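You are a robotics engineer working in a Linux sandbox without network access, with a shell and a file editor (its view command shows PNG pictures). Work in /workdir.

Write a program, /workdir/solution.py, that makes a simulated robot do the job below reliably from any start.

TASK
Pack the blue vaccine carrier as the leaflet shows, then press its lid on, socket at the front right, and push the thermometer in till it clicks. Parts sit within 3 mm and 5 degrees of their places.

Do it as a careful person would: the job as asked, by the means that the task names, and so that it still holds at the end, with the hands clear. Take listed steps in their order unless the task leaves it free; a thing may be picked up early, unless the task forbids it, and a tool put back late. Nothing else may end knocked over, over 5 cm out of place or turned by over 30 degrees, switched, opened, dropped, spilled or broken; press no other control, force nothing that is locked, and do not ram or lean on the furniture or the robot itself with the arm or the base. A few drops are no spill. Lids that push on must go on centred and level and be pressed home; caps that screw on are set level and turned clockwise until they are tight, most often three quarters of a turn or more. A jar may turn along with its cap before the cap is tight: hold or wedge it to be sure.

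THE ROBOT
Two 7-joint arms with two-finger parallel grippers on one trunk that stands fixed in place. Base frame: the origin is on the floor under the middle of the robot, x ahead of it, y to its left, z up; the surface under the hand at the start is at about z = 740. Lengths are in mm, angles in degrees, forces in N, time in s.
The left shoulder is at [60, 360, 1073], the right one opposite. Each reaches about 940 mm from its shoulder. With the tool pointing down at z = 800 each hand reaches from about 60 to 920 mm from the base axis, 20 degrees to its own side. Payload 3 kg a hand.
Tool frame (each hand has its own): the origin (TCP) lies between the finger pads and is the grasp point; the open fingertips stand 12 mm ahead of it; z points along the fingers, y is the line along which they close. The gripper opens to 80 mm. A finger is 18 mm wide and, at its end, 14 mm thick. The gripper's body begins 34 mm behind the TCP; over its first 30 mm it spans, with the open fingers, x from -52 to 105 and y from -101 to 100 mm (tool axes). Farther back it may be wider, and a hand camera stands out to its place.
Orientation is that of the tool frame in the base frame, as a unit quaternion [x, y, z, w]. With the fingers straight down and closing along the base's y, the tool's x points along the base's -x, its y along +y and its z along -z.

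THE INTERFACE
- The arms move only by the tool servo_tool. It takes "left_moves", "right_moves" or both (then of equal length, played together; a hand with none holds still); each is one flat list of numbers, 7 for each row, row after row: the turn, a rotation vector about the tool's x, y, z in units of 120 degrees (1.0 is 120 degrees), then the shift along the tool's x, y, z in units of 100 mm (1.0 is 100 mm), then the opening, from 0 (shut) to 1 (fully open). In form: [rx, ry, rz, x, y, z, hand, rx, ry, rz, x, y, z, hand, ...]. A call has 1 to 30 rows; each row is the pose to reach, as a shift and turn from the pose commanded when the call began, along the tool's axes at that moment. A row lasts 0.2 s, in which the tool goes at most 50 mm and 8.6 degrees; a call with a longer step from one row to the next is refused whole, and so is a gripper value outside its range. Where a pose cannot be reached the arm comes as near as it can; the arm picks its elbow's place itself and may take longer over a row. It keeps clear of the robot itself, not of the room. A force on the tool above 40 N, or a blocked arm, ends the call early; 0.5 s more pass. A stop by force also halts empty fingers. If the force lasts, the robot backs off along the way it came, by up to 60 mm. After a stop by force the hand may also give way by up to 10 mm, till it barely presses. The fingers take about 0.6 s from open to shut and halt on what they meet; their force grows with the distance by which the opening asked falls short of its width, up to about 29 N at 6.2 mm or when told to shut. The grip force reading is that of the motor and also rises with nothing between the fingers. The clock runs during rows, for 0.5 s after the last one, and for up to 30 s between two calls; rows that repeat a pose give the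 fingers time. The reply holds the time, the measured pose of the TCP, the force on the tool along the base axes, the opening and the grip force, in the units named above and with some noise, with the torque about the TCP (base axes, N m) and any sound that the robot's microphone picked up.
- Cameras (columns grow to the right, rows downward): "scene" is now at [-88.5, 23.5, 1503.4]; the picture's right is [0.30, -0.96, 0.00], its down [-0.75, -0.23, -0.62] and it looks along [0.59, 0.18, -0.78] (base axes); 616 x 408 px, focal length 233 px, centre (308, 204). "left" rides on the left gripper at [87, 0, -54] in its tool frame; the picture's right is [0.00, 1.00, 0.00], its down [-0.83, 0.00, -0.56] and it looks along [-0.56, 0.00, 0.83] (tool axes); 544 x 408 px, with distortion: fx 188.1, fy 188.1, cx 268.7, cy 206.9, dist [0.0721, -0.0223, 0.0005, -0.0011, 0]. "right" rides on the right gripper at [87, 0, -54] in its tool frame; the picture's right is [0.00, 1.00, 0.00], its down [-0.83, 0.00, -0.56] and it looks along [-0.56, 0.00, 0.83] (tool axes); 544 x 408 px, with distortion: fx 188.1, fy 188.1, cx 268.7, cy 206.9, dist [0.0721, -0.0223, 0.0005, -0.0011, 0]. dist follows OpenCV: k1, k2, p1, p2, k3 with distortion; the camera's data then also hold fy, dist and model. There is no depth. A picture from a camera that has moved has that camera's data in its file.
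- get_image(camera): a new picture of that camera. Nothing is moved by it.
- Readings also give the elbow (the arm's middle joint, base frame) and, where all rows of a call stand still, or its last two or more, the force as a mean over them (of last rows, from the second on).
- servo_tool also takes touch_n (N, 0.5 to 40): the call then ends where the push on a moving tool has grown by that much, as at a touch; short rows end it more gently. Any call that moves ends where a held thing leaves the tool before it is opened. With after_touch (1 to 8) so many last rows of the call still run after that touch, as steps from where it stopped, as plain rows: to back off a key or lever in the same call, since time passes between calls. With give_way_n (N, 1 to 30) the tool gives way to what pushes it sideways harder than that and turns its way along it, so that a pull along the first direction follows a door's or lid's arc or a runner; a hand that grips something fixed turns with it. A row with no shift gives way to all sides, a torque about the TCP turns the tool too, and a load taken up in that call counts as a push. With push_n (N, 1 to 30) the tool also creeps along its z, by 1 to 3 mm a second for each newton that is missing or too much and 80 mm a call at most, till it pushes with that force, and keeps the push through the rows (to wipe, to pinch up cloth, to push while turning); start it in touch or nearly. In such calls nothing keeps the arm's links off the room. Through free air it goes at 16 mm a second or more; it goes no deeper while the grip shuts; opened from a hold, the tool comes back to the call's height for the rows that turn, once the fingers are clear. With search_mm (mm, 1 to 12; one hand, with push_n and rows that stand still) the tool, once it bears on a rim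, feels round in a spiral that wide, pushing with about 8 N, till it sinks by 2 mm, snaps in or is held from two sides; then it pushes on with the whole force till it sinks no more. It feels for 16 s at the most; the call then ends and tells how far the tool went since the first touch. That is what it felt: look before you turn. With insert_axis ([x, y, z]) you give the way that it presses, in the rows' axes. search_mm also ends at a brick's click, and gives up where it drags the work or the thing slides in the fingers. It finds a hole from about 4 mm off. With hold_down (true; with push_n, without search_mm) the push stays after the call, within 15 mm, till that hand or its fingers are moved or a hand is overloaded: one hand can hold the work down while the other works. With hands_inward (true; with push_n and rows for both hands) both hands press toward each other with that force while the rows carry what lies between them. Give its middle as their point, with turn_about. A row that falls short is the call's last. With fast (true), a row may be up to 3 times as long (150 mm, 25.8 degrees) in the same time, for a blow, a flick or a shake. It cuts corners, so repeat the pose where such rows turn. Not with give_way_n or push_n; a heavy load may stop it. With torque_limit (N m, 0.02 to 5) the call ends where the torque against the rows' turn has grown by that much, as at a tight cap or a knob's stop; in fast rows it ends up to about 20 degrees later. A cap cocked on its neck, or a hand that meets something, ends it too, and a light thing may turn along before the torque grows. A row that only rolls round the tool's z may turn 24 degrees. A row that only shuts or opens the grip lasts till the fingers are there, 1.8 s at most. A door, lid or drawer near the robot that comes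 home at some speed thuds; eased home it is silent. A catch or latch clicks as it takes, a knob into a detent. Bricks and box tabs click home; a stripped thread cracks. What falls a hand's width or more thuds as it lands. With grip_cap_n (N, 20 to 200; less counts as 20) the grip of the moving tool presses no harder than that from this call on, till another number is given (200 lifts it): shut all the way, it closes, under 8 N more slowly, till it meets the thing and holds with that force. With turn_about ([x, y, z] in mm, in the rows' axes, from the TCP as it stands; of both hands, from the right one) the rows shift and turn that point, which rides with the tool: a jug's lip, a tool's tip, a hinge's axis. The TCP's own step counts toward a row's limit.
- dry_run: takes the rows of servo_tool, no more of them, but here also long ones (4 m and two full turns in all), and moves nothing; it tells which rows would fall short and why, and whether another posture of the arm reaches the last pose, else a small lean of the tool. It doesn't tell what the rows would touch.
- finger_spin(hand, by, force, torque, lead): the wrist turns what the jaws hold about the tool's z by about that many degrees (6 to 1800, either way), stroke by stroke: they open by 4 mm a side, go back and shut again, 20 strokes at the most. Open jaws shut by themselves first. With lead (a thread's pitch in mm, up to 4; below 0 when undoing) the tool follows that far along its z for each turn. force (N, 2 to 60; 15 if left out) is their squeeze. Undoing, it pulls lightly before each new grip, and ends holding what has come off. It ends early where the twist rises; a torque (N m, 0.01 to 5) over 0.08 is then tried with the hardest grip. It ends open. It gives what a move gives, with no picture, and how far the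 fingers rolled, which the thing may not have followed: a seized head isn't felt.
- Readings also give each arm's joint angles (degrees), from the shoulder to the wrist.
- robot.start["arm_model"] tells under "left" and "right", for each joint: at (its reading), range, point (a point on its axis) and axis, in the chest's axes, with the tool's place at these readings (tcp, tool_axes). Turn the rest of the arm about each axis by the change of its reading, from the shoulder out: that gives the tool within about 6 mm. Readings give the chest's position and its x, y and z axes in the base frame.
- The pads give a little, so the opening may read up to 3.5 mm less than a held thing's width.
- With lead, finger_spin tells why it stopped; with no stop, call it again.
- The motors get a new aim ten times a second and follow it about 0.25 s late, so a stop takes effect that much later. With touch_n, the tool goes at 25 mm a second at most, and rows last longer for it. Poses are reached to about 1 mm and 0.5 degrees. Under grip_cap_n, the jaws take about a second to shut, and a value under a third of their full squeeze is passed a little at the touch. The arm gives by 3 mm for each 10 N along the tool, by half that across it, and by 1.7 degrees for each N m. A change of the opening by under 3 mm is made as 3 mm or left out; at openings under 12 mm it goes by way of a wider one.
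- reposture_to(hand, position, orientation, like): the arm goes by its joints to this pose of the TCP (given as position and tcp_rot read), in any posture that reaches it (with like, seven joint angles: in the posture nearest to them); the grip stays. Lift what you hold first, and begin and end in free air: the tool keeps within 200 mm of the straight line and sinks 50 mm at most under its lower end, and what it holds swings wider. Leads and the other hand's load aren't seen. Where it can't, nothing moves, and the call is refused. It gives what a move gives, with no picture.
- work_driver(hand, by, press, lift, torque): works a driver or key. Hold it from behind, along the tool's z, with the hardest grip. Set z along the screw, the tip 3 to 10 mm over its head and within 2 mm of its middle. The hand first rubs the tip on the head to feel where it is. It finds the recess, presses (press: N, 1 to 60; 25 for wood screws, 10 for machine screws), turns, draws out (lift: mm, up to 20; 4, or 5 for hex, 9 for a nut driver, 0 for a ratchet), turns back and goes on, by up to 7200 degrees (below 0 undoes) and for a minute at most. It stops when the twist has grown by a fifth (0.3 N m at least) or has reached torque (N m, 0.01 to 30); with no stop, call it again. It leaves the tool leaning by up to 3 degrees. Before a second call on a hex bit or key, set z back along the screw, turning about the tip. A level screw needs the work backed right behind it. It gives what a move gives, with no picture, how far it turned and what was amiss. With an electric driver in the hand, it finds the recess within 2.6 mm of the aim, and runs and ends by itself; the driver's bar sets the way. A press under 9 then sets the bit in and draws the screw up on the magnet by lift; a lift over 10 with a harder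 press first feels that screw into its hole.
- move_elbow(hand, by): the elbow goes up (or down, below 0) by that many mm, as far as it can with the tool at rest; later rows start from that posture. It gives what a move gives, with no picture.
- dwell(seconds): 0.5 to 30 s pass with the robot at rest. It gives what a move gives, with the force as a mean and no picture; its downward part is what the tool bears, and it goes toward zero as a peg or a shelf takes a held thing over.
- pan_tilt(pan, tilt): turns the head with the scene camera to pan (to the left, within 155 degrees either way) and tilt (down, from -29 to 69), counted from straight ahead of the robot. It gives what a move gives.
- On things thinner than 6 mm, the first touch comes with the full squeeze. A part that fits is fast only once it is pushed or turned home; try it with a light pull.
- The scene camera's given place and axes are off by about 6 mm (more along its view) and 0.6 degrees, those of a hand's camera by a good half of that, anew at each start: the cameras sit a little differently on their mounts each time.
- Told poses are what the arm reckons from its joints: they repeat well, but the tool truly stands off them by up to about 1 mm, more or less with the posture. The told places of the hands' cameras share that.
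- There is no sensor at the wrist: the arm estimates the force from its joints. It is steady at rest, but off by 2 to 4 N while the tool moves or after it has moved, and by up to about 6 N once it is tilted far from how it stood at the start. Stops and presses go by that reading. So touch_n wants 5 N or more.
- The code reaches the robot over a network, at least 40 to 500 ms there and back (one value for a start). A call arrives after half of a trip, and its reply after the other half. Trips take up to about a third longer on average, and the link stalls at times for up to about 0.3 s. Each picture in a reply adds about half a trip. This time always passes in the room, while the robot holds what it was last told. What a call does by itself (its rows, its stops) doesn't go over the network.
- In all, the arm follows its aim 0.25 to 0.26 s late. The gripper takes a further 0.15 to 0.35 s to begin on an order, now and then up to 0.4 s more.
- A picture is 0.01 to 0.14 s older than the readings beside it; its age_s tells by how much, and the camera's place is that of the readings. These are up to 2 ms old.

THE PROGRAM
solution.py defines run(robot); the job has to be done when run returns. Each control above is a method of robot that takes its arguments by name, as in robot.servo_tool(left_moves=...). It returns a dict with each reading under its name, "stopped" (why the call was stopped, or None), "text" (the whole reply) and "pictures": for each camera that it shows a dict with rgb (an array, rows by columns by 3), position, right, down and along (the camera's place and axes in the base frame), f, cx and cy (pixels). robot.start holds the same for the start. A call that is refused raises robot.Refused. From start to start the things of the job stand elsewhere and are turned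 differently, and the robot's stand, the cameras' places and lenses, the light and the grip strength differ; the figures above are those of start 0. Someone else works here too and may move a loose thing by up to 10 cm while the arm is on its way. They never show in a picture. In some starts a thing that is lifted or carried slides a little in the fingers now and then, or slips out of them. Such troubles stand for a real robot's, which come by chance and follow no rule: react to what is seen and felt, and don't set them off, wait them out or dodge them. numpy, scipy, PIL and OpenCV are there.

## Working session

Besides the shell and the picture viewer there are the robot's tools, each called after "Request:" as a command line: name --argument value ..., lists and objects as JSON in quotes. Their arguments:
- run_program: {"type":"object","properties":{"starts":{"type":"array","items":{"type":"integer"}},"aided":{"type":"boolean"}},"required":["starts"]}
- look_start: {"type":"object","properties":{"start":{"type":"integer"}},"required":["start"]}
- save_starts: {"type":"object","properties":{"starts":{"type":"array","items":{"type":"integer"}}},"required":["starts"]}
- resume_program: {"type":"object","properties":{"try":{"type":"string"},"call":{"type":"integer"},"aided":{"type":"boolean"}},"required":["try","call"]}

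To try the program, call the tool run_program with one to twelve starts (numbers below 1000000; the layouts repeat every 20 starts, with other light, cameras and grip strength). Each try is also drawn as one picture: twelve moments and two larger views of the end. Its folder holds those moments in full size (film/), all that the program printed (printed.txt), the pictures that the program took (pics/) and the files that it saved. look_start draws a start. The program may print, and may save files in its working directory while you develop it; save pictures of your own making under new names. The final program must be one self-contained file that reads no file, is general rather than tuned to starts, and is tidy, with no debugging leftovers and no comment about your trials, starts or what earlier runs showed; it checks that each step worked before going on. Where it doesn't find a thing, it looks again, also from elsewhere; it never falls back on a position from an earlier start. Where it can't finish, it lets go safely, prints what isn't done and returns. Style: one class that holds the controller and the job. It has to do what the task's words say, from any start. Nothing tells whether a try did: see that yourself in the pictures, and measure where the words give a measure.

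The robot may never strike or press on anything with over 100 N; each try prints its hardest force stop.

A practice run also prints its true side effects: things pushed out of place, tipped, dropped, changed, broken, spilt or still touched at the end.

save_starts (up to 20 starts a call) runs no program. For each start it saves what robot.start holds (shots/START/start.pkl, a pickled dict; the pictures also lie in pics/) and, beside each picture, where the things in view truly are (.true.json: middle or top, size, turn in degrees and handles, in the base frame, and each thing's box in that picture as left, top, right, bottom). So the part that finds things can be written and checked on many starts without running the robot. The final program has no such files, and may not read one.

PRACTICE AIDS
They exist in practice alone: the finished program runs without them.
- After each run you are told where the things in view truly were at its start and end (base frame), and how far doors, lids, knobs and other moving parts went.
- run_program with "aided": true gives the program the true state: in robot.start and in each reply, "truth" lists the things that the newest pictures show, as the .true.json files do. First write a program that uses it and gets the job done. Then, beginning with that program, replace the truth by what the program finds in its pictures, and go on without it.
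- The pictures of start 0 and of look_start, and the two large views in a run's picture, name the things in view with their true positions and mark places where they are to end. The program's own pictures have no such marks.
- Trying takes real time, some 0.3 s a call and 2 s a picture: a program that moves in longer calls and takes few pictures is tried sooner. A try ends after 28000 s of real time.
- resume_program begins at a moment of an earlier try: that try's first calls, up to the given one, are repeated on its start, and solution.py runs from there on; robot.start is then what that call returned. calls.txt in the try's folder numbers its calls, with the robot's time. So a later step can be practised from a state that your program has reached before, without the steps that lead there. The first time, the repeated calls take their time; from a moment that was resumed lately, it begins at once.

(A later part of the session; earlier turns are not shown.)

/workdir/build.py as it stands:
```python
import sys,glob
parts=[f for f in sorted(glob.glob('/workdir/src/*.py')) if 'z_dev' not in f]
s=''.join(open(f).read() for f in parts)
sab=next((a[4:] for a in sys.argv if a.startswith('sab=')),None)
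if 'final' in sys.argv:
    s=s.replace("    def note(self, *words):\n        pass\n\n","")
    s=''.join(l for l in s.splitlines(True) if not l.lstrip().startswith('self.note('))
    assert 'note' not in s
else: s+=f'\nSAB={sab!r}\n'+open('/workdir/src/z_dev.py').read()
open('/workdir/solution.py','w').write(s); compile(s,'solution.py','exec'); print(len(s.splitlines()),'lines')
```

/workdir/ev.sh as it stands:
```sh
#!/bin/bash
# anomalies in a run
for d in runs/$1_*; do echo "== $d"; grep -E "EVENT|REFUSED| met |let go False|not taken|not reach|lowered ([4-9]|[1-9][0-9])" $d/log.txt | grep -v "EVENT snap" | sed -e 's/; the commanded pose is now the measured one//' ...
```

```bash
cd /workdir && ./ev.sh 031; python3 verify.py 031; for s in 94 74 54; do echo == $s; awk '$1>198 && $1<262' runs/031_start$s/arm.txt | grep left | cut -c1-140 | head -16; done; grep -h "lowered" runs/031_*/log.txt | awk '{printf "%s ", $4}'
```

```text
== runs/031_start54
[184] p25 not reachable left put [579.5 107.  848.7] [ 0.2 -0.1 -1. ]
[184] p25 not reachable left put [579.2 107.  851.6] [ 0.3 -0.1 -1. ]
== runs/031_start74
[174] p25 not reachable left put [578.8 106.5 848.7] [ 0.2 -0.1 -1. ]
[174] p25 not reachable left put [578.5 106.6 851.6] [ 0.3 -0.1 -1. ]
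== runs/031_start94
REFUSED it found no way there; nothing moved
   [496] EVENT None row 6 (left hand): the held thing left the tool [495.0, 471.5, 846.9]
[496] p64 let go False row 6 (left hand): the held thing left the tool; 
031_start54 pack x4 d1.5 z803-803 t0 y0 | rack x1 d1.0 z801-801 t0 y1 | vial x4 d1.4 z792-792 t0 y0 | pad x1 d0.0 z864-864 t0 y1
031_start74 pack x4 d1.3 z803-803 t0 y1 | rack x1 d0.0 z801-801 t0 y0 | vial x4 d1.1 z792-792 t0 y0 | pad x1 d1.0 z864-864 t0 y1
031_start94 pack x4 d0.6 z803-803 t0 y1 | rack x1 d0.0 z801-801 t0 y0 | vial x4 d1.1 z792-792 t0 y0 | pad x1 d0.0 z864-864 t0 y1
== 94
199.2 left tcp [398. 185. 979.] elbow [  57.  562. 1330.] j [-111.   44.  122.  174. -163.   38.  -42.] go travel look
201.1 left tcp [ 398.  186. 1060.] elbow [ -14.  565. 1317.] j [-124.   52.  138.  171. -144.   25.  -56.] go rise straighten
203.3 left tcp [ 405.  248. 1060.] elbow [ -96.  467. 1339.] j [-153.   49.  164.  174. -101.   21.  -73.] go travel park
210.6 left tcp [ 405.  247. 1059.] elbow [-111.  389. 1350.] j [  10.  -47.   -0.  172. -102.    8.  -66.] REPOSTURE None
217.1 left tcp [ 521.  210. 1072.] elbow [  97.  339. 1397.] j [  7.  -8.  11. 126.  -1.  67. -16.] go travel park
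218.9 left tcp [ 535.  205. 1073.] elbow [  93.  340. 1397.] j [  6.  -8.  12. 128.   2.  61.  -1.] go travel park
221.7 left tcp [ 429.  547. 1060.] elbow [  -0.  384. 1393.] j [ -5. -24. -20. 144.  -9.  59. -79.] go travel park
== 74
200.0 left tcp [572. 114. 978.] elbow [ 159.  319. 1381.] j [ 12.   5.  14. 133.  -3.  27.   5.] go carry carry
201.1 left tcp [579. 107. 978.] elbow [ 167.  316. 1378.] j [ 13.   6.  13. 131.  -7.  28.  13.] go carry carry
202.6 left tcp [579. 107. 979.] elbow [ 166.  317. 1379.] j [ 12.   6.  14. 131.  -7.  28.  10.] go lower deliver
204.1 left tcp [580. 107. 978.] elbow [ 167.  317. 1378.] j [ 12.   6.  14. 131.  -6.  28.   9.] go lower deliver
209.2 left tcp [579. 106. 887.] elbow [ 222.  302. 1351.] j [ 15.  17.  10. 132. -14.  16.  15.] go lower deliver
210.3 left tcp [579. 106. 888.] elbow [ 222.  302. 1351.] j [ 15.  17.  10. 132. -14.  16.  15.] settle lower deliver
211.4 left tcp [580. 108. 888.] elbow [ 222.  303. 1351.] j [ 15.  17.  10. 132. -14.  16.  15.] settle lower deliver
212.5 left tcp [580. 107. 888.] elbow [ 222.  302. 1351.] j [ 15.  17.  10. 132. -14.  17.  15.] settle lower deliver
213.6 left tcp [579. 107. 887.] elbow [ 222.  302. 1351.] j [ 15.  17.  10. 132. -14.  16.  15.] settle lower deliver
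216.9 left tcp [580. 106. 852.] elbow [ 243.  293. 1335.] j [ 17.  22.   7. 131. -17.  12.  18.] go descend lower
218.2 left tcp [580. 106. 852.] elbow [ 243.  293. 1335.] j [ 17.  22.   7. 131. -17.  12.  18.] jaws let_go let_go
219.7 left tcp [580. 106. 852.] elbow [ 243.  293. 1335.] j [ 17.  22.   7. 131. -17.  12.  18.] jaws let_go let_go
221.2 left tcp [579. 106. 907.] elbow [ 210.  306. 1358.] j [ 14.  15.  11. 132. -12.  19.  14.] go rise let_go
223.8 left tcp [539. 119. 975.] elbow [ 227.  300. 1347.] j [ 13.  18.  14. 106.  -2.  80.   6.] go travel look
225.4 left tcp [539. 119. 986.] elbow [ 223.  301. 1350.] j [ 13.  18.  15. 106.  -2.  81.   6.] go rise park
227.6 left tcp [485. 333. 985.] elbow [ 136.  351. 1391.] j [  1.  -1.   5. 131.  -6.  74. -13.] go park make_way_for
== 54
198.3 left tcp [327. 374. 830.] elbow [ 105.  377. 1396.] j [  16.   -7.  -20.  170.   -7.   32. -179.] go approach take
200.5 left tcp [327. 374. 830.] elbow [ 105.  377. 1396.] j [  16.   -7.  -20.  170.   -7.   32. -179.] jaws take move
204.8 left tcp [327. 374. 979.] elbow [ -55.  406. 1375.] j [  12.  -36.  -15.  164.  -10.   67. -175.] go carry carry
210.7 left tcp [573. 113. 977.] elbow [ 161.  317. 1380.] j [ 15.   5.  11. 132.  -4.  28.   5.] go carry carry
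211.8 left tcp [580. 107. 977.] elbow [ 168.  314. 1378.] j [ 16.   6.  10. 130.  -6.  29.  12.] go carry carry
213.2 left tcp [580. 107. 977.] elbow [ 168.  314. 1378.] j [ 16.   6.  10. 130.  -6.  29.  12.] go lower deliver
218.3 left tcp [580. 106. 886.] elbow [ 221.  297. 1350.] j [ 18.  18.   7. 132. -13.  17.  18.] go lower deliver
219.4 left tcp [580. 106. 885.] elbow [ 222.  297. 1350.] j [ 18.  18.   7. 132. -13.  17.  18.] settle lower deliver
220.5 left tcp [580. 107. 885.] elbow [ 222.  297. 1350.] j [ 18.  18.   7. 132. -13.  17.  17.] settle lower deliver
221.6 left tcp [580. 107. 885.] elbow [ 222.  297. 1350.] j [ 18.  18.   7. 132. -13.  17.  17.] settle lower deliver
222.7 left tcp [580. 106. 885.] elbow [ 222.  297. 1350.] j [ 18.  18.   7. 132. -13.  17.  18.] settle lower deliver
225.9 left tcp [580. 106. 850.] elbow [ 242.  287. 1334.] j [ 20.  22.   5. 131. -15.  12.  20.] go descend lower
227.7 left tcp [580. 106. 850.] elbow [ 242.  286. 1334.] j [ 20.  22.   5. 131. -15.  12.  20.] jaws let_go let_go
229.6 left tcp [580. 106. 850.] elbow [ 242.  286. 1334.] j [ 20.  22.   5. 131. -15.  12.  20.] jaws let_go let_go
231.0 left tcp [580. 106. 907.] elbow [ 208.  301. 1358.] j [ 18.  15.   8. 132. -11.  20.  17.] go rise let_go
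233.7 left tcp [540. 119. 974.] elbow [ 226.  297. 1347.] j [ 16.  18.  11. 106.  -0.  79.   8.] go travel look
0.53 0.72 -0.3 -0.38 0.23 0.68 0.47 0.09 0.57 -0.13 0.45 0.84 -0.04 0.08 0.01 0.55 0.61 0.06 0.46 -0.41 0.62 0.72 -0.08 0.25 -0.12 0.45 0.58 0.23 1.18 1.18 1.08 0.17 
```

```bash
cd /workdir; python3 build.py final && sed -n '/^CAMERA = /,/^# -* room for the hand/p' solution.py; python3 -m pyflakes solution.py 2>&1 | head; grep -n -i -E "truth|debug|start [0-9]|trial|open\(|pickle|TODO" solution.py
```

```text
1269 lines
CAMERA = frame((87, 0, -54), np.array([[0, 1, 0], [-0.8269, 0, -0.5624], [-0.5624, 0, 0.8269]]).T)
FINGER_SHAPES = [block(-9.5, 9.5, -1, 14, -8, 13),
                 np.vstack([block(-10, 10, 2, 15, -6, -6), block(-12, 12, 8, 30, -36, -36)])]
CHANNELS = {'light': (1 / 3, 1 / 3, 1 / 3), 'blue': (-1, 0, 1), 'red': (1, -1, 0), 'yellow': (0.5, 0.5, -1)}
GAMMA, DARK = 2.2, 25  # grey levels to light; the level under which grain rules
STRIDE = 0.5           # pixels between the samples across an edge
FAINT = 0.06           # the contrast at which an edge is half believed
SWELL = 0.6            # pixels by which blur may grow or shrink an outline
STIFF = 1.5            # weight of the expected pose against the edges
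CLEAR = 0.42           # the fit at which a thing counts as found

# Each solid as its extents along some directions, for tracing lines of sight.
FACETS = np.array([rot('z', angle)[:, 0] for angle in range(0, 360, 30)] + [(0, 0, 1), (0, 0, -1)])
EXTENTS = {kind: np.array([(solid @ FACETS.T).max(0) for solid in solids]) for kind, solids in SOLIDS.items()}
ZENITH = (0, 0, 1e6)


def make_view(picture, mount, width):
    """A hand camera's picture with its colour channels and the part of it that the gripper leaves free."""
    left, _, right = np.linalg.svd(np.array([picture['right'], picture['down'], picture['along']]).T)
    told = frame(picture['position'], left @ right)
    light = (picture['rgb'].astype(np.float32) / 255) ** GAMMA
    view = SimpleNamespace(
        told=told, eye=told @ mount, focal=picture['f'], centre=np.array([picture['cx'], picture['cy']]),
        lens=picture['dist'], free=np.zeros(light.shape[:2], np.uint8),
        colours=cv2.GaussianBlur(light, (0, 0), 0.6) + (DARK / 255) ** GAMMA)
    view.free[4:-36, 4:-4] = 1
    for shape in FINGER_SHAPES:
        for side in (1, -1):
            corners = apply(inv(CAMERA @ mount), (shape + (0, width / 2, 0)) * (1, side, 1))
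            cv2.fillConvexPoly(view.free, cv2.convexHull(to_pixels(view, corners).astype(np.int32)), 0)
    view.free = cv2.erode(view.free, np.ones((5, 5), np.uint8))
    return view


def to_pixels(view, points):
    """Points in the camera's axes, seen through its lens."""
    x, y = np.moveaxis(points[..., :2] / np.maximum(points[..., 2:], 1.0), -1, 0)
    k1, k2, p1, p2, _ = view.lens
    r2 = np.minimum(x * x + y * y, 3.2)
    swell = 1 + k1 * r2 + k2 * r2 * r2
    return np.stack([x * swell + 2 * p1 * x * y + p2 * (r2 + 2 * x * x),
                     y * swell + p1 * (r2 + 2 * y * y) + 2 * p2 * x * y], -1) * view.focal + view.centre


def project(view, points):
    return to_pixels(view, (points - view.eye[:3, 3]) @ view.eye[:3, :3])


def sample(image, pixels, order=cv2.INTER_LINEAR):
    return cv2.remap(image, pixels.astype(np.float32), None, order)


def hidden(eye, points, kind, pose, margin):
    """Which points lie behind a thing that is grown by margin."""
    back = inv(pose)
    start = FACETS @ apply(back, eye)
    run = apply(back, points) @ FACETS.T - start + 1e-9
    share = (EXTENTS[kind][:, None] + margin - start) / run
    enter = np.where(run < 0, share, 0).max(-1)
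    return (enter < np.minimum(np.where(run > 0, share, 1).min(-1), 1)).any(0)


def trace(view, kind, pose, others):
    """Visible points on a thing's outlines: their places on it, outward normals in the picture, outline numbers."""
    to_camera = inv(view.eye) @ pose
    points, tangents, numbers = [np.zeros((0, 3))], [np.zeros((0, 3))], [np.zeros(0, int)]
    for number, (corners, _, _) in enumerate(OUTLINES[kind]):
        seen = apply(to_camera, corners)
        if seen[:, 2].min() < 5:
            continue
        flat = seen[:, :2] / seen[:, 2:] * view.focal
        ring = cv2.convexHull(flat.astype(np.float32), returnPoints=False)[:, 0]
        after = np.roll(ring, -1)
        lengths = norm(flat[after] - flat[ring], axis=1)
        count = int(np.clip(6 * lengths.sum() ** 0.42, 16, 120))
        along = np.interp((np.arange(count) + 0.5) / count * lengths.sum(), np.r_[0, lengths.cumsum()],
                          np.arange(len(ring) + 1))
        side = along.astype(int)
        step = corners[after[side]] - corners[ring[side]]
        points.append(corners[ring[side]] + (along % 1)[:, None] * step)
        tangents.append(step / norm(step, axis=1, keepdims=True))
        numbers.append(np.full(count, number))
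    points, tangents, numbers = map(np.concatenate, (points, tangents, numbers))
    if len(points):
        world = apply(pose, points)
        keep = sample(view.free, project(view, world)[None], cv2.INTER_NEAREST)[0] > 0
        for other, place, margin in [(kind, pose, -1.2)] + [(*thing, 1.5) for thing in others]:
            keep[keep] = ~hidden(view.eye[:3, 3], world[keep], other, place, margin)
        points, tangents, numbers = points[keep], tangents[keep], numbers[keep]
    step = to_pixels(view, apply(to_camera, points + 0.3 * tangents)) - to_pixels(view, apply(to_camera, points))
    return points, step[:, ::-1] * (1, -1) / (norm(step, axis=1, keepdims=True) + 1e-9), numbers


def edge_profiles(view, kind, pixels, normals, numbers, reach):
    """Along each normal, to reach pixels either way: belief in an edge of the expected colour, and its steepness."""
    offsets = np.arange(-reach - 2 * STRIDE, reach + 2.5 * STRIDE, STRIDE)
    lines = pixels[:, None] + offsets[:, None] * normals[:, None]
    across = normals[:, None, ::-1] * (1, -1)
    colours = sum(sample(view.colours, lines + shift * across) for shift in (-1.6, -0.8, 0, 0.8, 1.6))
    level = gaussian_filter1d(colours, 10, axis=1, mode='nearest')
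    fall = (colours[:, :-4] - colours[:, 4:]) / level[:, 2:-2] / GAMMA
    steep = norm(fall, axis=-1)
    strength = 0.7 * steep
    for number, (_, channel, sign) in enumerate(OUTLINES[kind]):
        if sign:
            strength[numbers == number] = np.maximum(fall[numbers == number] @ CHANNELS[channel] * sign, 0)
    belief = strength ** 2 / (strength ** 2 + FAINT ** 2)
    return belief, steep * belief


def measure(views, kind, pose, pivot, others, reach):
    """A thing's edge profiles in some views, and how far they move per step about the pivot and of the eye."""
    found = []
    for view in views:
        points, normals, numbers = trace(view, kind, pose, others)
        if not len(points):
            continue
        seen = apply(inv(view.eye) @ pose, points)
        pixels = to_pixels(view, seen)
        slope = np.stack([((to_pixels(view, seen + 0.1 * axis) - pixels) * normals).sum(1) * 10
                          for axis in np.eye(3)], 1)
        own, arms = slope @ (inv(view.eye) @ pivot)[:3, :3], apply(inv(pivot) @ pose, points)
        rates = np.hstack([own, np.radians(np.cross(arms, own)), -slope, -np.radians(np.cross(seen, slope))])
        found.append((*edge_profiles(view, kind, pixels, normals, numbers, reach), rates, numbers))
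    if not found:
        return None
    belief, steep, rates, numbers = map(np.concatenate, zip(*found))
    return SimpleNamespace(belief=belief, steep=steep, rates=rates, numbers=numbers)


def best_guess(edges, spread):
    """The step within spread that lays the outlines on the most edges, by a narrowing random search."""
    random = np.random.default_rng(0)
    rates = edges.rates[:, :6]
    peaks = edges.belief * (edges.steep >= maximum_filter1d(edges.steep, 5))
    middle, rows = (peaks.shape[1] - 1) / 2, np.arange(len(peaks))
    pool, scale = np.zeros((1, 6)), spread
    for blur in (4.0, 2.5, 1.5):
        table = gaussian_filter1d(maximum_filter1d(peaks, int(blur) // 2 * 2 + 1), blur / 2)
        table[:, [0, -1]] = 0
        steps = np.vstack([pool, pool[random.integers(len(pool), size=900)] + random.normal(size=(900, 6)) * scale])
        columns = np.clip(steps @ rates.T / STRIDE + middle + 0.5, 0, 2 * middle).astype(int)
        score = table[rows, columns].mean(1) - 0.004 * ((steps / (spread + 1e-9)) ** 2).sum(1)
        pool = steps[np.argsort(-score)[:12]]
        scale = np.minimum(scale, 0.25 * blur / (np.abs(rates).mean(0) + 1e-9))
    return pool[0]


def nearest_edges(edges):
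    """Offset of the steepest edge in each profile, and the belief in it."""
    rows, width = np.arange(len(edges.steep)), edges.steep.shape[1]
    top = edges.steep.argmax(1)
    inner = np.clip(top, 1, width - 2)
    before, peak, after = (edges.steep[rows, inner + k] for k in (-1, 0, 1))
    fine = np.clip(0.5 * (before - after) / np.minimum(before - 2 * peak + after, -1e-9), -1, 1)
    return (inner + fine - (width - 1) / 2) * STRIDE, edges.belief[rows, inner] * (top == inner)


def best_step(edges, mean, spread):
    """The step, about mean and within spread, that lays the outlines on their edges, by robust least squares."""
    offsets, trust = nearest_edges(edges)
    rates = edges.rates[:, :len(mean)]
    scaled = np.hstack([rates * spread, SWELL * np.eye(edges.numbers.max() + 1)[edges.numbers]])
    wanted, weights = offsets - rates @ mean, trust
    for _ in range(6):
        weighted = scaled.T * weights
        step = np.linalg.solve(weighted @ scaled + STIFF * np.eye(len(weighted)), weighted @ wanted)
        weights = trust / (1 + ((wanted - scaled @ step) / 0.5) ** 2)
    return mean + step[:len(mean)] * spread


def fit(views, kind, guess, spread, others=(), pivot=None, reaches=(14, 6, 2.5, 2), stress=0.5):
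    """Lay a thing's outlines on the edges, its pose free by spread along and about the pivot's axes.

    Gives the pose and how well it fits: the share of the visible points that have an edge, as a geometric mean
    of the first outline (weighted by stress) and all the others.
    """
    pivot = upright(apply(guess, anchor(kind))) if pivot is None else pivot
    own, spread, step = inv(pivot) @ guess, np.array(spread, float), np.zeros(6)
    for reach in reaches:
        edges = measure(views, kind, pivot @ nudge(step) @ own, pivot @ nudge(step), others, reach)
        if edges is None:
            return guess, 0.0
        if reach > 3:
            near = 0.4 * reach / (np.abs(edges.rates[:, :6]).mean(0) + 1e-9)
            step = step + best_guess(edges, np.minimum(spread, near))
        else:
            step = step + best_step(edges, -step, spread)
    offsets, trust = nearest_edges(edges)
    hits, main = trust * (np.abs(offsets) < 1.0), edges.numbers == 0
    first, rest = (hits[part].sum() / (part.sum() + 6) for part in (main, ~main))
    return pivot @ nudge(step) @ own, float(first ** stress * rest ** (1 - stress))


def calibrate(views, carrier):
    """How a camera truly sits on its mount, and the carrier's pose, from several views of the carrier."""
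    spread, step = np.array([30, 30, 0, 0, 0, 10, 2.5, 2.5, 2.5, 0.35, 0.35, 0.35]), np.zeros(12)
    for reach in (10, 7, 5, 3, 2, 2, 2):
        pose = carrier @ nudge(step)
        edges = measure(views, 'carrier', pose, pose, (), reach)
        if edges is None:
            break
        if reach > 2:
            edges.belief[edges.numbers > 1] = 0
        step = step + best_step(edges, -step, spread)
        for view in views:
            view.eye = view.told @ nudge(step[6:])
    return nudge(step[6:]), carrier @ nudge(step)


def refit(view, kind, guess, spread, others=(), pivot=None, stress=0.5):
    """As fit, for a thing that is most likely where it was: a far-off pose is taken only if it fits clearly better."""
    near = fit([view], kind, guess, spread, others, pivot, (3, 2.5, 2, 2), stress)
    far = fit([view], kind, guess, spread, others, pivot, (20, 10, 5, 2.5, 2, 2), stress)
    return far if far[1] > near[1] + 0.03 else near


def anchor(kind):
    """The middle of the top of a thing's first outline."""
    return np.array([0, 0, OUTLINES[kind][0][0][:, 2].max()])


def likely_spots(view, kind, area, floor, others):
    """Free places (and yaws) where the picture, laid flat at a thing's height, has the colour pattern of its top."""
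    cell, channel = 2.5, OUTLINES[kind][0][1]
    xs, ys = np.meshgrid(np.arange(*area[:2], cell), np.arange(*area[2:], cell))
    places = np.dstack([xs, ys, np.full(xs.shape, floor + anchor(kind)[2])])
    pixels = project(view, places)
    shown = (sample(view.free, pixels, cv2.INTER_NEAREST) > 0) & ((places - view.eye[:3, 3]) @ view.eye[:3, 2] > 20)
    flat = np.log(sample(view.colours, pixels) + 1e-6) @ np.float32(CHANNELS[channel]) / GAMMA
    flat = np.tanh(4 * (cv2.GaussianBlur(flat, (0, 0), 1.2) - cv2.GaussianBlur(flat, (0, 0), 4))) * shown
    shapes = [(corners, sign or 1) for corners, name, sign in OUTLINES[kind] if name == channel]
    half = int(max(norm(corners[:, :2], axis=1).max() for corners, _ in shapes) / cell) + 10
    yaws = np.arange(0, PERIOD[kind], 5) if half > 25 else [0]
    scores = []
    for yaw in yaws:
        pattern = np.zeros((2 * half + 1,) * 2, np.float32)
        for corners, sign in shapes:
            shape = np.round((corners @ rot('z', yaw).T)[:, :2] / cell + half).astype(np.int32)
            pattern += cv2.fillConvexPoly(np.zeros_like(pattern), cv2.convexHull(shape), sign)
        pattern = cv2.GaussianBlur(pattern, (0, 0), 1.5) - cv2.GaussianBlur(pattern, (0, 0), 4)
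        scores.append(cv2.filter2D(flat, -1, pattern / np.abs(pattern).sum(), borderType=cv2.BORDER_CONSTANT))
    best = np.max(scores, 0)
    peaks = np.argwhere((best == maximum_filter(best, 9)) & (best > 0.05))
    for thing in others:
        spots = places[tuple(peaks.T)]
        peaks = peaks[~hidden(view.eye[:3, 3], spots, *thing, 3.0) & ~hidden(ZENITH, spots * (1, 1, 0), *thing, 3.0)]
    peaks = sorted(map(tuple, peaks), key=lambda peak: -best[peak])[:4 + 2 * COUNT[kind]]
    return [(places[peak], yaws[int(np.argmax([score[peak] for score in scores]))] if half > 25 else None)
            for peak in peaks]


def search(views, kind, area, others, rests, play=0):
    """Every thing of a kind that the views show in an area, resting in one of the given ways; the best first.

    With play, its height and tilt may differ a little from those ways.
    """
    found, tried = [], []
    slack = play * np.array([0, 0, 3, 6, 6, 0])
    for view in views:
        eye = view.eye[:3, 3]
        for spot, seen_yaw in likely_spots(view, kind, area, TRAY if play else rests[0][1], others):
            if any(norm(spot - other) < 8 for other in tried):
                continue
            tried.append(spot)
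            for tilt, foot in rests:
                rest = frame((0, 0, foot), rot('y', tilt))
                top = apply(rest, OUTLINES[kind][0][0].mean(0) if play else anchor(kind))
                place = eye + (spot - eye) * (top[2] - eye[2]) / (spot[2] - eye[2])
                yaws = np.arange(0, 360 if tilt else PERIOD[kind], 20) if tilt or seen_yaw is None else [seen_yaw]
                tries = [fit(views, kind, upright(place, yaw) @ frame(-top) @ rest, slack + (4, 4, 1.5, 0, 0, 6),
                             others, reaches=(7, 2.5)) for yaw in yaws]
                pose = max(tries, key=lambda one: one[1])[0]
                pose, quality = fit(views, kind, pose, slack + (3, 3, 1, 0, 0, 3), others, reaches=(3, 2.5, 2))
                found.append((pose, quality * (0.85 if tilt else 1.0)))
    return distinct(kind, found)


def distinct(kind, found):
    """The best of those fits that stand for one and the same thing, the best first."""
    kept = []
    for pose, quality in sorted(found, key=lambda one: -one[1]):
        if all(norm(apply(pose, anchor(kind)) - apply(other, anchor(kind))) > 18 for other, _ in kept):
            kept.append((pose, quality))
    return kept


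# ---------------------------------------------------------------- room for the hand
python3.13: No module named pyflakes
```

```bash
cd /workdir && python3 - <<'EOF'
import re
s=open('build.py').read()
s=s.replace("    assert 'note' not in s\n","    assert 'note' not in s\n    import re; s=re.sub(r'\\n{4,}','\\n\\n\\n',s).rstrip()+'\\n'\n")
open('build.py','w').write(s)
EOF
python3 build.py final && cp solution.py final_c.py && rm -rf src_032 && cp -r src src_032; ls runs | sed 's/.*start//' | sort -n | uniq | tr '\n' ' '
```

```text
1268 lines
0 1 2 3 4 5 6 7 8 9 10 11 12 13 14 15 16 17 18 19 20 21 22 23 24 25 26 27 28 29 30 31 32 33 34 35 36 37 38 39 41 42 43 45 48 50 54 59 60 61 62 63 64 65 66 67 68 69 70 71 72 73 74 75 76 77 78 79 80 81 82 83 84 85 86 87 88 89 90 91 92 93 94 105 106 107 108 109 110 111 112 113 114 115 116 
```

Request:
run_program --starts '[117,118,119,120,121,122,123,124,125,126,127,128]'

```text
start 117: the program ran to its end; ended at 596 s after 326 calls; force stops 0; side effects: none; picture: runs/032_start117/film.png
truly, at the start (base frame, mm): insulated carrier middle [509.0, 249.0, 808.0], turned -85.0 degrees; ice pack middle [404.0, 668.0, 787.0], turned 71.0 degrees; ice pack middle [384.0, 509.0, 787.0], turned -99.0 degrees; ice pack middle [470.0, 447.0, 787.0], turned -9.0 degrees; ice pack middle [596.0, 428.0, 787.0], turned -9.0 degrees; vial rack middle [410.0, 13.0, 785.0], turned -95.0 degrees; vaccine vial middle [528.0, -108.0, 771.0], turned 162.0 degrees; vaccine vial middle [531.0, -170.0, 771.0], turned -21.0 degrees; vaccine vial middle [398.0, -84.0, 771.0], turned -46.0 degrees; vaccine vial middle [441.0, -88.0, 771.0], turned -177.0 degrees; foam pad middle [572.0, 3.0, 760.0], turned -86.0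 degrees; carrier lid middle [564.0, 584.0, 776.0], turned -99.0 degrees; dial thermometer middle [606.0, -150.0, 760.0], turned -86.0 degrees; vial tray middle [514.0, -51.0, 750.0], turned -86.0 degrees; ice pack tray middle [514.0, 555.0, 746.0], turned -99.0 degrees
truly, at the end (base frame, mm): insulated carrier middle [509.0, 249.0, 808.0], turned -85.0 degrees; carrier lid middle [509.0, 249.0, 897.0], turned -85.0 degrees; dial thermometer middle [454.0, 184.0, 915.0], turned -81.0 degrees; ice pack tray middle [514.0, 555.0, 746.0], turned -99.0 degrees
The carrier is packed and shut, and the thermometer is in its socket.

start 118: the program ran to its end; ended at 691 s after 441 calls; force stops 0; side effects: none; picture: runs/032_start118/film.png
truly, at the start (base frame, mm): insulated carrier middle [448.0, 271.0, 808.0], turned -83.0 degrees; ice pack middle [320.0, 633.0, 787.0], turned -87.0 degrees; ice pack middle [328.0, 494.0, 787.0], turned -87.0 degrees; ice pack middle [411.0, 445.0, 787.0], turned -6.0 degrees; ice pack middle [552.0, 458.0, 787.0], turned 3.0 degrees; vial rack middle [364.0, 50.0, 785.0], turned -87.0 degrees; vaccine vial middle [423.0, -76.0, 771.0], turned -164.0 degrees; vaccine vial middle [325.0, -100.0, 771.0], turned -105.0 degrees; vaccine vial middle [365.0, -62.0, 771.0], turned -80.0 degrees; vaccine vial middle [478.0, -113.0, 771.0], turned 102.0 degrees; foam pad middle [523.0, 23.0, 760.0], turned -87.0 degrees; carrier lid middle [489.0, 604.0, 776.0], turned -87.0 degrees; dial thermometer middle [528.0, -117.0, 758.0], turned 179.0 degrees; vial tray middle [464.0, -30.0, 750.0], turned -87.0 degrees; ice pack tray middle [446.0, 565.0, 746.0], turned -87.0 degrees
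truly, at the end (base frame, mm): insulated carrier middle [448.0, 271.0, 808.0], turned -83.0 degrees; carrier lid middle [448.0, 271.0, 897.0], turned -83.0 degrees; dial thermometer middle [396.0, 204.0, 915.0], turned 148.0 degrees; ice pack tray middle [446.0, 565.0, 746.0], turned -87.0 degrees
The carrier is packed and shut, and the thermometer is in its socket.

start 119: the program ran to its end; ended at 703 s after 331 calls; force stops 0; side effects: none; picture: runs/032_start119/film.png
truly, at the start (base frame, mm): insulated carrier middle [463.0, 168.0, 808.0], turned -98.0 degrees; ice pack middle [279.0, 553.0, 787.0], turned -95.0 degrees; ice pack middle [267.0, 414.0, 787.0], turned -95.0 degrees; ice pack middle [357.0, 358.0, 787.0], turned -5.0 degrees; ice pack middle [485.0, 348.0, 787.0], turned -5.0 degrees; vial rack middle [313.0, -55.0, 785.0], turned -90.0 degrees; vaccine vial middle [438.0, -238.0, 771.0], turned 13.0 degrees; vaccine vial middle [338.0, -179.0, 771.0], turned -83.0 degrees; vaccine vial middle [380.0, -249.0, 771.0], turned -109.0 degrees; vaccine vial middle [330.0, -245.0, 771.0], turned -147.0 degrees; foam pad middle [470.0, -90.0, 760.0], turned -90.0 degrees; carrier lid middle [442.0, 501.0, 776.0], turned -95.0 degrees; dial thermometer middle [493.0, -245.0, 760.0], turned -90.0 degrees; vaccine carrier leaflet middle [806.0, 75.0, 873.0], turned -73.0 degrees; vial tray middle [408.0, -140.0, 750.0], turned -90.0 degrees; ice pack tray middle [394.0, 468.0, 746.0], turned -95.0 degrees
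truly, at the end (base frame, mm): insulated carrier middle [523.0, 144.0, 808.0], turned -97.0 degrees; carrier lid middle [523.0, 144.0, 897.0], turned -97.0 degrees; dial thermometer middle [456.0, 92.0, 915.0], turned -98.0 degrees; ice pack tray middle [394.0, 468.0, 746.0], turned -95.0 degrees
The carrier is packed and shut, and the thermometer is in its socket.

start 120: the program ran to its end; ended at 613 s after 338 calls; force stops 0; side effects: none; picture: runs/032_start120/film.png
truly, at the start (base frame, mm): insulated carrier middle [468.0, 102.0, 808.0], turned -86.0 degrees; ice pack middle [336.0, 460.0, 787.0], turned -79.0 degrees; ice pack middle [364.0, 322.0, 787.0], turned -79.0 degrees; ice pack middle [465.0, 294.0, 787.0], turned 11.0 degrees; ice pack middle [591.0, 319.0, 787.0], turned 11.0 degrees; vial rack middle [376.0, -109.0, 785.0], turned -87.0 degrees; vaccine vial middle [494.0, -247.0, 771.0], turned 42.0 degrees; vaccine vial middle [502.0, -313.0, 771.0], turned 142.0 degrees; vaccine vial middle [410.0, -270.0, 771.0], turned 69.0 degrees; vaccine vial middle [409.0, -319.0, 771.0], turned 59.0 degrees; foam pad middle [534.0, -135.0, 760.0], turned -87.0 degrees; carrier lid middle [507.0, 455.0, 776.0], turned -79.0 degrees; dial thermometer middle [577.0, -258.0, 759.0], turned -166.0 degrees; vial tray middle [475.0, -188.0, 750.0], turned -87.0 degrees; vaccine carrier leaflet middle [882.0, 12.0, 873.0], turned -74.0 degrees
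truly, at the end (base frame, mm): insulated carrier middle [468.0, 102.0, 808.0], turned -86.0 degrees; carrier lid middle [468.0, 102.0, 897.0], turned -86.0 degrees; dial thermometer middle [413.0, 38.0, 915.0], turned -162.0 degrees; ice pack tray middle [470.0, 410.0, 746.0], turned -79.0 degrees
The carrier is packed and shut, and the thermometer is in its socket.

start 121: the program ran to its end; ended at 601 s after 325 calls; force stops 0; side effects: none; picture: runs/032_start121/film.png
truly, at the start (base frame, mm): insulated carrier middle [510.0, 146.0, 808.0], turned -92.0 degrees; ice pack middle [334.0, 521.0, 787.0], turned -95.0 degrees; ice pack middle [322.0, 381.0, 787.0], turned -95.0 degrees; ice pack middle [411.0, 326.0, 787.0], turned -5.0 degrees; ice pack middle [539.0, 315.0, 787.0], turned -5.0 degrees; vial rack middle [363.0, -55.0, 785.0], turned -90.0 degrees; vaccine vial middle [328.0, -170.0, 771.0], turned -166.0 degrees; vaccine vial middle [479.0, -239.0, 771.0], turned 62.0 degrees; vaccine vial middle [340.0, -225.0, 771.0], turned 58.0 degrees; vaccine vial middle [602.0, -237.0, 771.0], turned -54.0 degrees; foam pad middle [520.0, -90.0, 760.0], turned -90.0 degrees; carrier lid middle [497.0, 468.0, 776.0], turned -95.0 degrees; dial thermometer middle [543.0, -245.0, 760.0], turned -90.0 degrees; vaccine carrier leaflet middle [829.0, 253.0, 873.0], turned -71.0 degrees; vial tray middle [458.0, -140.0, 750.0], turned -90.0 degrees; ice pack tray middle [449.0, 436.0, 746.0], turned -95.0 degrees
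truly, at the end (base frame, mm): insulated carrier middle [510.0, 146.0, 808.0], turned -92.0 degrees; carrier lid middle [510.0, 146.0, 897.0], turned -92.0 degrees; dial thermometer middle [448.0, 88.0, 915.0], turned -93.0 degrees; ice pack tray middle [449.0, 436.0, 746.0], turned -95.0 degrees
The carrier is packed and shut, and the thermometer is in its socket.

start 122: the program ran to its end; ended at 589 s after 345 calls; force stops 0; side effects: none; picture: runs/032_start122/film.png
truly, at the start (base frame, mm): insulated carrier middle [588.0, 131.0, 808.0], turned -89.0 degrees; ice pack middle [413.0, 539.0, 787.0], turned -77.0 degrees; ice pack middle [413.0, 386.0, 787.0], turned -94.0 degrees; ice pack middle [504.0, 333.0, 787.0], turned -4.0 degrees; ice pack middle [631.0, 325.0, 787.0], turned -4.0 degrees; vial rack middle [463.0, -55.0, 785.0], turned -90.0 degrees; vaccine vial middle [515.0, -190.0, 771.0], turned -149.0 degrees; vaccine vial middle [587.0, -223.0, 771.0], turned 46.0 degrees; vaccine vial middle [451.0, -189.0, 771.0], turned -7.0 degrees; vaccine vial middle [417.0, -139.0, 771.0], turned 179.0 degrees; foam pad middle [634.0, -79.0, 760.0], turned 89.0 degrees; carrier lid middle [586.0, 477.0, 776.0], turned -94.0 degrees; dial thermometer middle [643.0, -245.0, 760.0], turned -90.0 degrees; vial tray middle [558.0, -140.0, 750.0], turned -90.0 degrees; ice pack tray middle [539.0, 444.0, 746.0], turned -94.0 degrees
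truly, at the end (base frame, mm): insulated carrier middle [588.0, 131.0, 808.0], turned -89.0 degrees; carrier lid middle [588.0, 131.0, 897.0], turned -89.0 degrees; dial thermometer middle [529.0, 71.0, 915.0], turned -89.0 degrees; ice pack tray middle [539.0, 444.0, 746.0], turned -94.0 degrees
The carrier is packed and shut, and the thermometer is in its socket.

start 123: the program ran to its end; ended at 724 s after 338 calls; force stops 0; side effects: none; picture: runs/032_start123/film.png
truly, at the start (base frame, mm): insulated carrier middle [691.0, 187.0, 808.0], turned -87.0 degrees; ice pack middle [498.0, 590.0, 787.0], turned -92.0 degrees; ice pack middle [493.0, 450.0, 787.0], turned -92.0 degrees; ice pack middle [585.0, 399.0, 787.0], turned -2.0 degrees; ice pack middle [713.0, 394.0, 787.0], turned -2.0 degrees; vial rack middle [513.0, -5.0, 785.0], turned -90.0 degrees; vaccine vial middle [745.0, -174.0, 771.0], turned 180.0 degrees; vaccine vial middle [597.0, -181.0, 771.0], turned -86.0 degrees; vaccine vial middle [473.0, -75.0, 771.0], turned 2.0 degrees; vaccine vial middle [477.0, -216.0, 771.0], turned 110.0 degrees; foam pad middle [670.0, -40.0, 760.0], turned -90.0 degrees; carrier lid middle [663.0, 545.0, 776.0], turned -92.0 degrees; dial thermometer middle [693.0, -195.0, 760.0], turned -90.0 degrees; vial tray middle [608.0, -90.0, 750.0], turned -90.0 degrees
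truly, at the end (base frame, mm): insulated carrier middle [691.0, 187.0, 808.0], turned -87.0 degrees; carrier lid middle [691.0, 187.0, 897.0], turned -87.0 degrees; dial thermometer middle [634.0, 124.0, 915.0], turned -86.0 degrees; ice pack tray middle [617.0, 510.0, 746.0], turned -92.0 degrees
The carrier is packed and shut, and the thermometer is in its socket.

start 124: the program ran to its end; ended at 595 s after 318 calls; force stops 0; side effects: none; picture: runs/032_start124/film.png
truly, at the start (base frame, mm): insulated carrier middle [492.0, 212.0, 808.0], turned -103.0 degrees; ice pack middle [344.0, 610.0, 787.0], turned -92.0 degrees; ice pack middle [339.0, 470.0, 787.0], turned -92.0 degrees; ice pack middle [431.0, 419.0, 787.0], turned -2.0 degrees; ice pack middle [559.0, 414.0, 787.0], turned -2.0 degrees; vial rack middle [359.0, 0.0, 785.0], turned -90.0 degrees; vaccine vial middle [345.0, -103.0, 771.0], turned 76.0 degrees; vaccine vial middle [480.0, -147.0, 771.0], turned -117.0 degrees; vaccine vial middle [395.0, -175.0, 771.0], turned 72.0 degrees; vaccine vial middle [450.0, -199.0, 771.0], turned 112.0 degrees; foam pad middle [527.0, -23.0, 760.0], turned 2.0 degrees; carrier lid middle [509.0, 565.0, 776.0], turned -92.0 degrees; dial thermometer middle [539.0, -190.0, 760.0], turned -90.0 degrees; vaccine carrier leaflet middle [841.0, 270.0, 873.0], turned -77.0 degrees; ice pack tray middle [463.0, 530.0, 746.0], turned -92.0 degrees
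truly, at the end (base frame, mm): insulated carrier middle [493.0, 212.0, 808.0], turned -103.0 degrees; carrier lid middle [493.0, 212.0, 897.0], turned -103.0 degrees; dial thermometer middle [421.0, 168.0, 915.0], turned -88.0 degrees; ice pack tray middle [463.0, 530.0, 746.0], turned -92.0 degrees
The carrier is packed and shut, and the thermometer is in its socket.

start 125: the program ran to its end; ended at 659 s after 316 calls; force stops 0; side effects: none; picture: runs/032_start125/film.png
truly, at the start (base frame, mm): insulated carrier middle [619.0, 57.0, 808.0], turned -90.0 degrees; ice pack middle [423.0, 425.0, 787.0], turned -84.0 degrees; ice pack middle [437.0, 285.0, 787.0], turned -84.0 degrees; ice pack middle [540.0, 239.0, 787.0], turned -179.0 degrees; ice pack middle [663.0, 260.0, 787.0], turned 6.0 degrees; vial rack middle [482.0, -162.0, 785.0], turned -85.0 degrees; vaccine vial middle [527.0, -250.0, 771.0], turned 120.0 degrees; vaccine vial middle [609.0, -337.0, 771.0], turned 30.0 degrees; vaccine vial middle [474.0, -242.0, 771.0], turned 7.0 degrees; vaccine vial middle [545.0, -296.0, 771.0], turned 77.0 degrees; foam pad middle [641.0, -183.0, 760.0], turned -85.0 degrees; carrier lid middle [593.0, 403.0, 776.0], turned -84.0 degrees; dial thermometer middle [678.0, -335.0, 760.0], turned -85.0 degrees; vial tray middle [584.0, -238.0, 750.0], turned -85.0 degrees; vaccine carrier leaflet middle [951.0, 56.0, 873.0], turned -87.0 degrees; ice pack tray middle [552.0, 363.0, 746.0], turned -84.0 degrees
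truly, at the end (base frame, mm): insulated carrier middle [619.0, 57.0, 808.0], turned -90.0 degrees; carrier lid middle [619.0, 57.0, 897.0], turned -90.0 degrees; dial thermometer middle [560.0, -3.0, 915.0], turned -81.0 degrees; ice pack tray middle [552.0, 363.0, 746.0], turned -84.0 degrees
The carrier is packed and shut, and the thermometer is in its socket.

start 126: the program ran to its end; ended at 648 s after 330 calls; force stops 0; side effects: none; picture: runs/032_start126/film.png
truly, at the start (base frame, mm): insulated carrier middle [499.0, 83.0, 808.0], turned -89.0 degrees; ice pack middle [342.0, 479.0, 787.0], turned -95.0 degrees; ice pack middle [330.0, 340.0, 787.0], turned -95.0 degrees; ice pack middle [420.0, 284.0, 787.0], turned -5.0 degrees; ice pack middle [547.0, 273.0, 787.0], turned -5.0 degrees; vial rack middle [378.0, -113.0, 785.0], turned -94.0 degrees; vaccine vial middle [414.0, -226.0, 771.0], turned -94.0 degrees; vaccine vial middle [496.0, -308.0, 771.0], turned -175.0 degrees; vaccine vial middle [373.0, -187.0, 771.0], turned -111.0 degrees; vaccine vial middle [386.0, -271.0, 771.0], turned -137.0 degrees; foam pad middle [532.0, -160.0, 760.0], turned -94.0 degrees; carrier lid middle [505.0, 426.0, 776.0], turned -95.0 degrees; dial thermometer middle [569.0, -286.0, 758.0], turned 117.0 degrees; vaccine carrier leaflet middle [865.0, 215.0, 873.0], turned -94.0 degrees; vial tray middle [466.0, -205.0, 750.0], turned -94.0 degrees; ice pack tray middle [457.0, 394.0, 746.0], turned -95.0 degrees
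truly, at the end (base frame, mm): insulated carrier middle [499.0, 83.0, 808.0], turned -89.0 degrees; carrier lid middle [499.0, 83.0, 897.0], turned -89.0 degrees; dial thermometer middle [440.0, 22.0, 915.0], turned 104.0 degrees; ice pack tray middle [457.0, 394.0, 746.0], turned -95.0 degrees
The carrier is packed and shut, and the thermometer is in its socket.

start 127: the program ran to its end; ended at 664 s after 331 calls; force stops 0; side effects: none; picture: runs/032_start127/film.png
truly, at the start (base frame, mm): insulated carrier middle [632.0, 190.0, 808.0], turned -90.0 degrees; ice pack middle [471.0, 595.0, 787.0], turned -87.0 degrees; ice pack middle [479.0, 455.0, 787.0], turned -87.0 degrees; ice pack middle [576.0, 413.0, 787.0], turned 3.0 degrees; ice pack middle [703.0, 420.0, 787.0], turned 3.0 degrees; vial rack middle [521.0, -29.0, 785.0], turned 176.0 degrees; vaccine vial middle [579.0, -162.0, 771.0], turned -149.0 degrees; vaccine vial middle [464.0, -162.0, 771.0], turned 63.0 degrees; vaccine vial middle [516.0, -127.0, 771.0], turned -17.0 degrees; vaccine vial middle [501.0, -219.0, 771.0], turned 157.0 degrees; foam pad middle [683.0, -44.0, 760.0], turned -87.0 degrees; carrier lid middle [640.0, 566.0, 776.0], turned -87.0 degrees; dial thermometer middle [673.0, -173.0, 758.0], turned 15.0 degrees; vial tray middle [608.0, -90.0, 750.0], turned -90.0 degrees; ice pack tray middle [597.0, 527.0, 746.0], turned -87.0 degrees
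truly, at the end (base frame, mm): insulated carrier middle [632.0, 190.0, 808.0], turned -90.0 degrees; carrier lid middle [632.0, 190.0, 897.0], turned -90.0 degrees; dial thermometer middle [572.0, 130.0, 915.0], turned 2.0 degrees; ice pack tray middle [597.0, 527.0, 746.0], turned -87.0 degrees
The carrier is packed and shut, and the thermometer is in its socket.

start 128: the program ran to its end; ended at 694 s after 414 calls; force stops 0; side effects: none; picture: runs/032_start128/film.png
truly, at the start (base frame, mm): insulated carrier middle [461.0, 48.0, 808.0], turned -85.0 degrees; ice pack middle [337.0, 425.0, 787.0], turned -89.0 degrees; ice pack middle [339.0, 285.0, 787.0], turned -89.0 degrees; ice pack middle [433.0, 238.0, 787.0], turned 1.0 degrees; ice pack middle [561.0, 240.0, 787.0], turned 1.0 degrees; vial rack middle [367.0, -150.0, 785.0], turned -94.0 degrees; vaccine vial middle [480.0, -353.0, 771.0], turned 59.0 degrees; vaccine vial middle [380.0, -328.0, 771.0], turned 24.0 degrees; vaccine vial middle [426.0, -310.0, 771.0], turned 166.0 degrees; vaccine vial middle [388.0, -234.0, 771.0], turned 63.0 degrees; foam pad middle [521.0, -197.0, 760.0], turned -94.0 degrees; carrier lid middle [505.0, 388.0, 776.0], turned -89.0 degrees; dial thermometer middle [532.0, -354.0, 760.0], turned -94.0 degrees; vial tray middle [455.0, -242.0, 750.0], turned -94.0 degrees; vaccine carrier leaflet middle [832.0, 19.0, 873.0], turned -82.0 degrees; ice pack tray middle [460.0, 352.0, 746.0], turned -89.0 degrees
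truly, at the end (base frame, mm): insulated carrier middle [461.0, 48.0, 808.0], turned -85.0 degrees; carrier lid middle [461.0, 48.0, 897.0], turned -85.0 degrees; dial thermometer middle [406.0, -16.0, 915.0], turned -91.0 degrees; ice pack tray middle [460.0, 352.0, 746.0], turned -89.0 degrees
The carrier is packed and shut, and the thermometer is in its socket.
```

```bash
cd /workdir; cmp solution.py final_c.py && echo same; cat lspics.py rawshow.py; ls runs/032_start119/pics | tail -8; cat runs/032_start119/pics/$(ls runs/032_start119/pics | grep json | tail -1) | head -c 900; ls runs/032_start119/film
```

```text
same
import sys,glob,json,os
d=sys.argv[1]; T={int(l.split()[0]):l.split()[1] for l in open(d+'/calls.txt')}
for f in sorted(glob.glob(d+'/pics/*.json')):
    n=int(os.path.basename(f).split('_')[0])
    if int(sys.argv[2])<=n<=int(sys.argv[3]): j=json.load(open(f)); print(os.path.basename(f)[:-5],T.get(n),[round(x) for x in j['position']],end=' | ')
import sys,glob,cv2,numpy as np
d=sys.argv[1]; ims=[]
for n in sys.argv[2:]:
    f=glob.glob(f'{d}/pics/{int(n):03d}_*.png')[0]; im=cv2.imread(f)[::-1,::-1].astype(np.float32); im=(255*(im/np.percentile(im,99.5)).clip(0,1)**0.75).astype(np.uint8)
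    im=cv2.resize(im,None,fx=1.5 if len(sys.argv)<7 else 1,fy=1.5 if len(sys.argv)<7 else 1,interpolation=cv2.INTER_CUBIC); cv2.putText(im,f.split('/')[-1],(5,18),0,0.6,(0,0,255),2); ims.append(im)
c=2 if len(ims)<5 else 3
while len(ims)%c: ims.append(ims[0]*0)
cv2.imwrite('pics/m.png',np.vstack([np.hstack(ims[i:i+c]) for i in range(0,len(ims),c)]))
359_right.json
359_right.png
363_right.json
363_right.png
365_right.json
365_right.png
377_right.json
377_right.png
{"position": [491.1, 146.1, 1090.8], "right": [0.1187, 0.9929, 0.0044], "down": [0.9772, -0.1177, 0.1766], "along": [0.1759, -0.0166, -0.9843], "f": 188.1, "cx": 268.7, "cy": 206.9, "fy": 188.1, "dist": [0.0721, -0.0223, 0.0005, -0.0011, 0], "model": "radial", "age_s": 0.024}00_0s.png
01_24s.png
02_66s.png
03_95s.png
04_120s.png
05_157s.png
06_223s.png
07_282s.png
08_354s.png
09_439s.png
10_609s.png
11_703s.png
```

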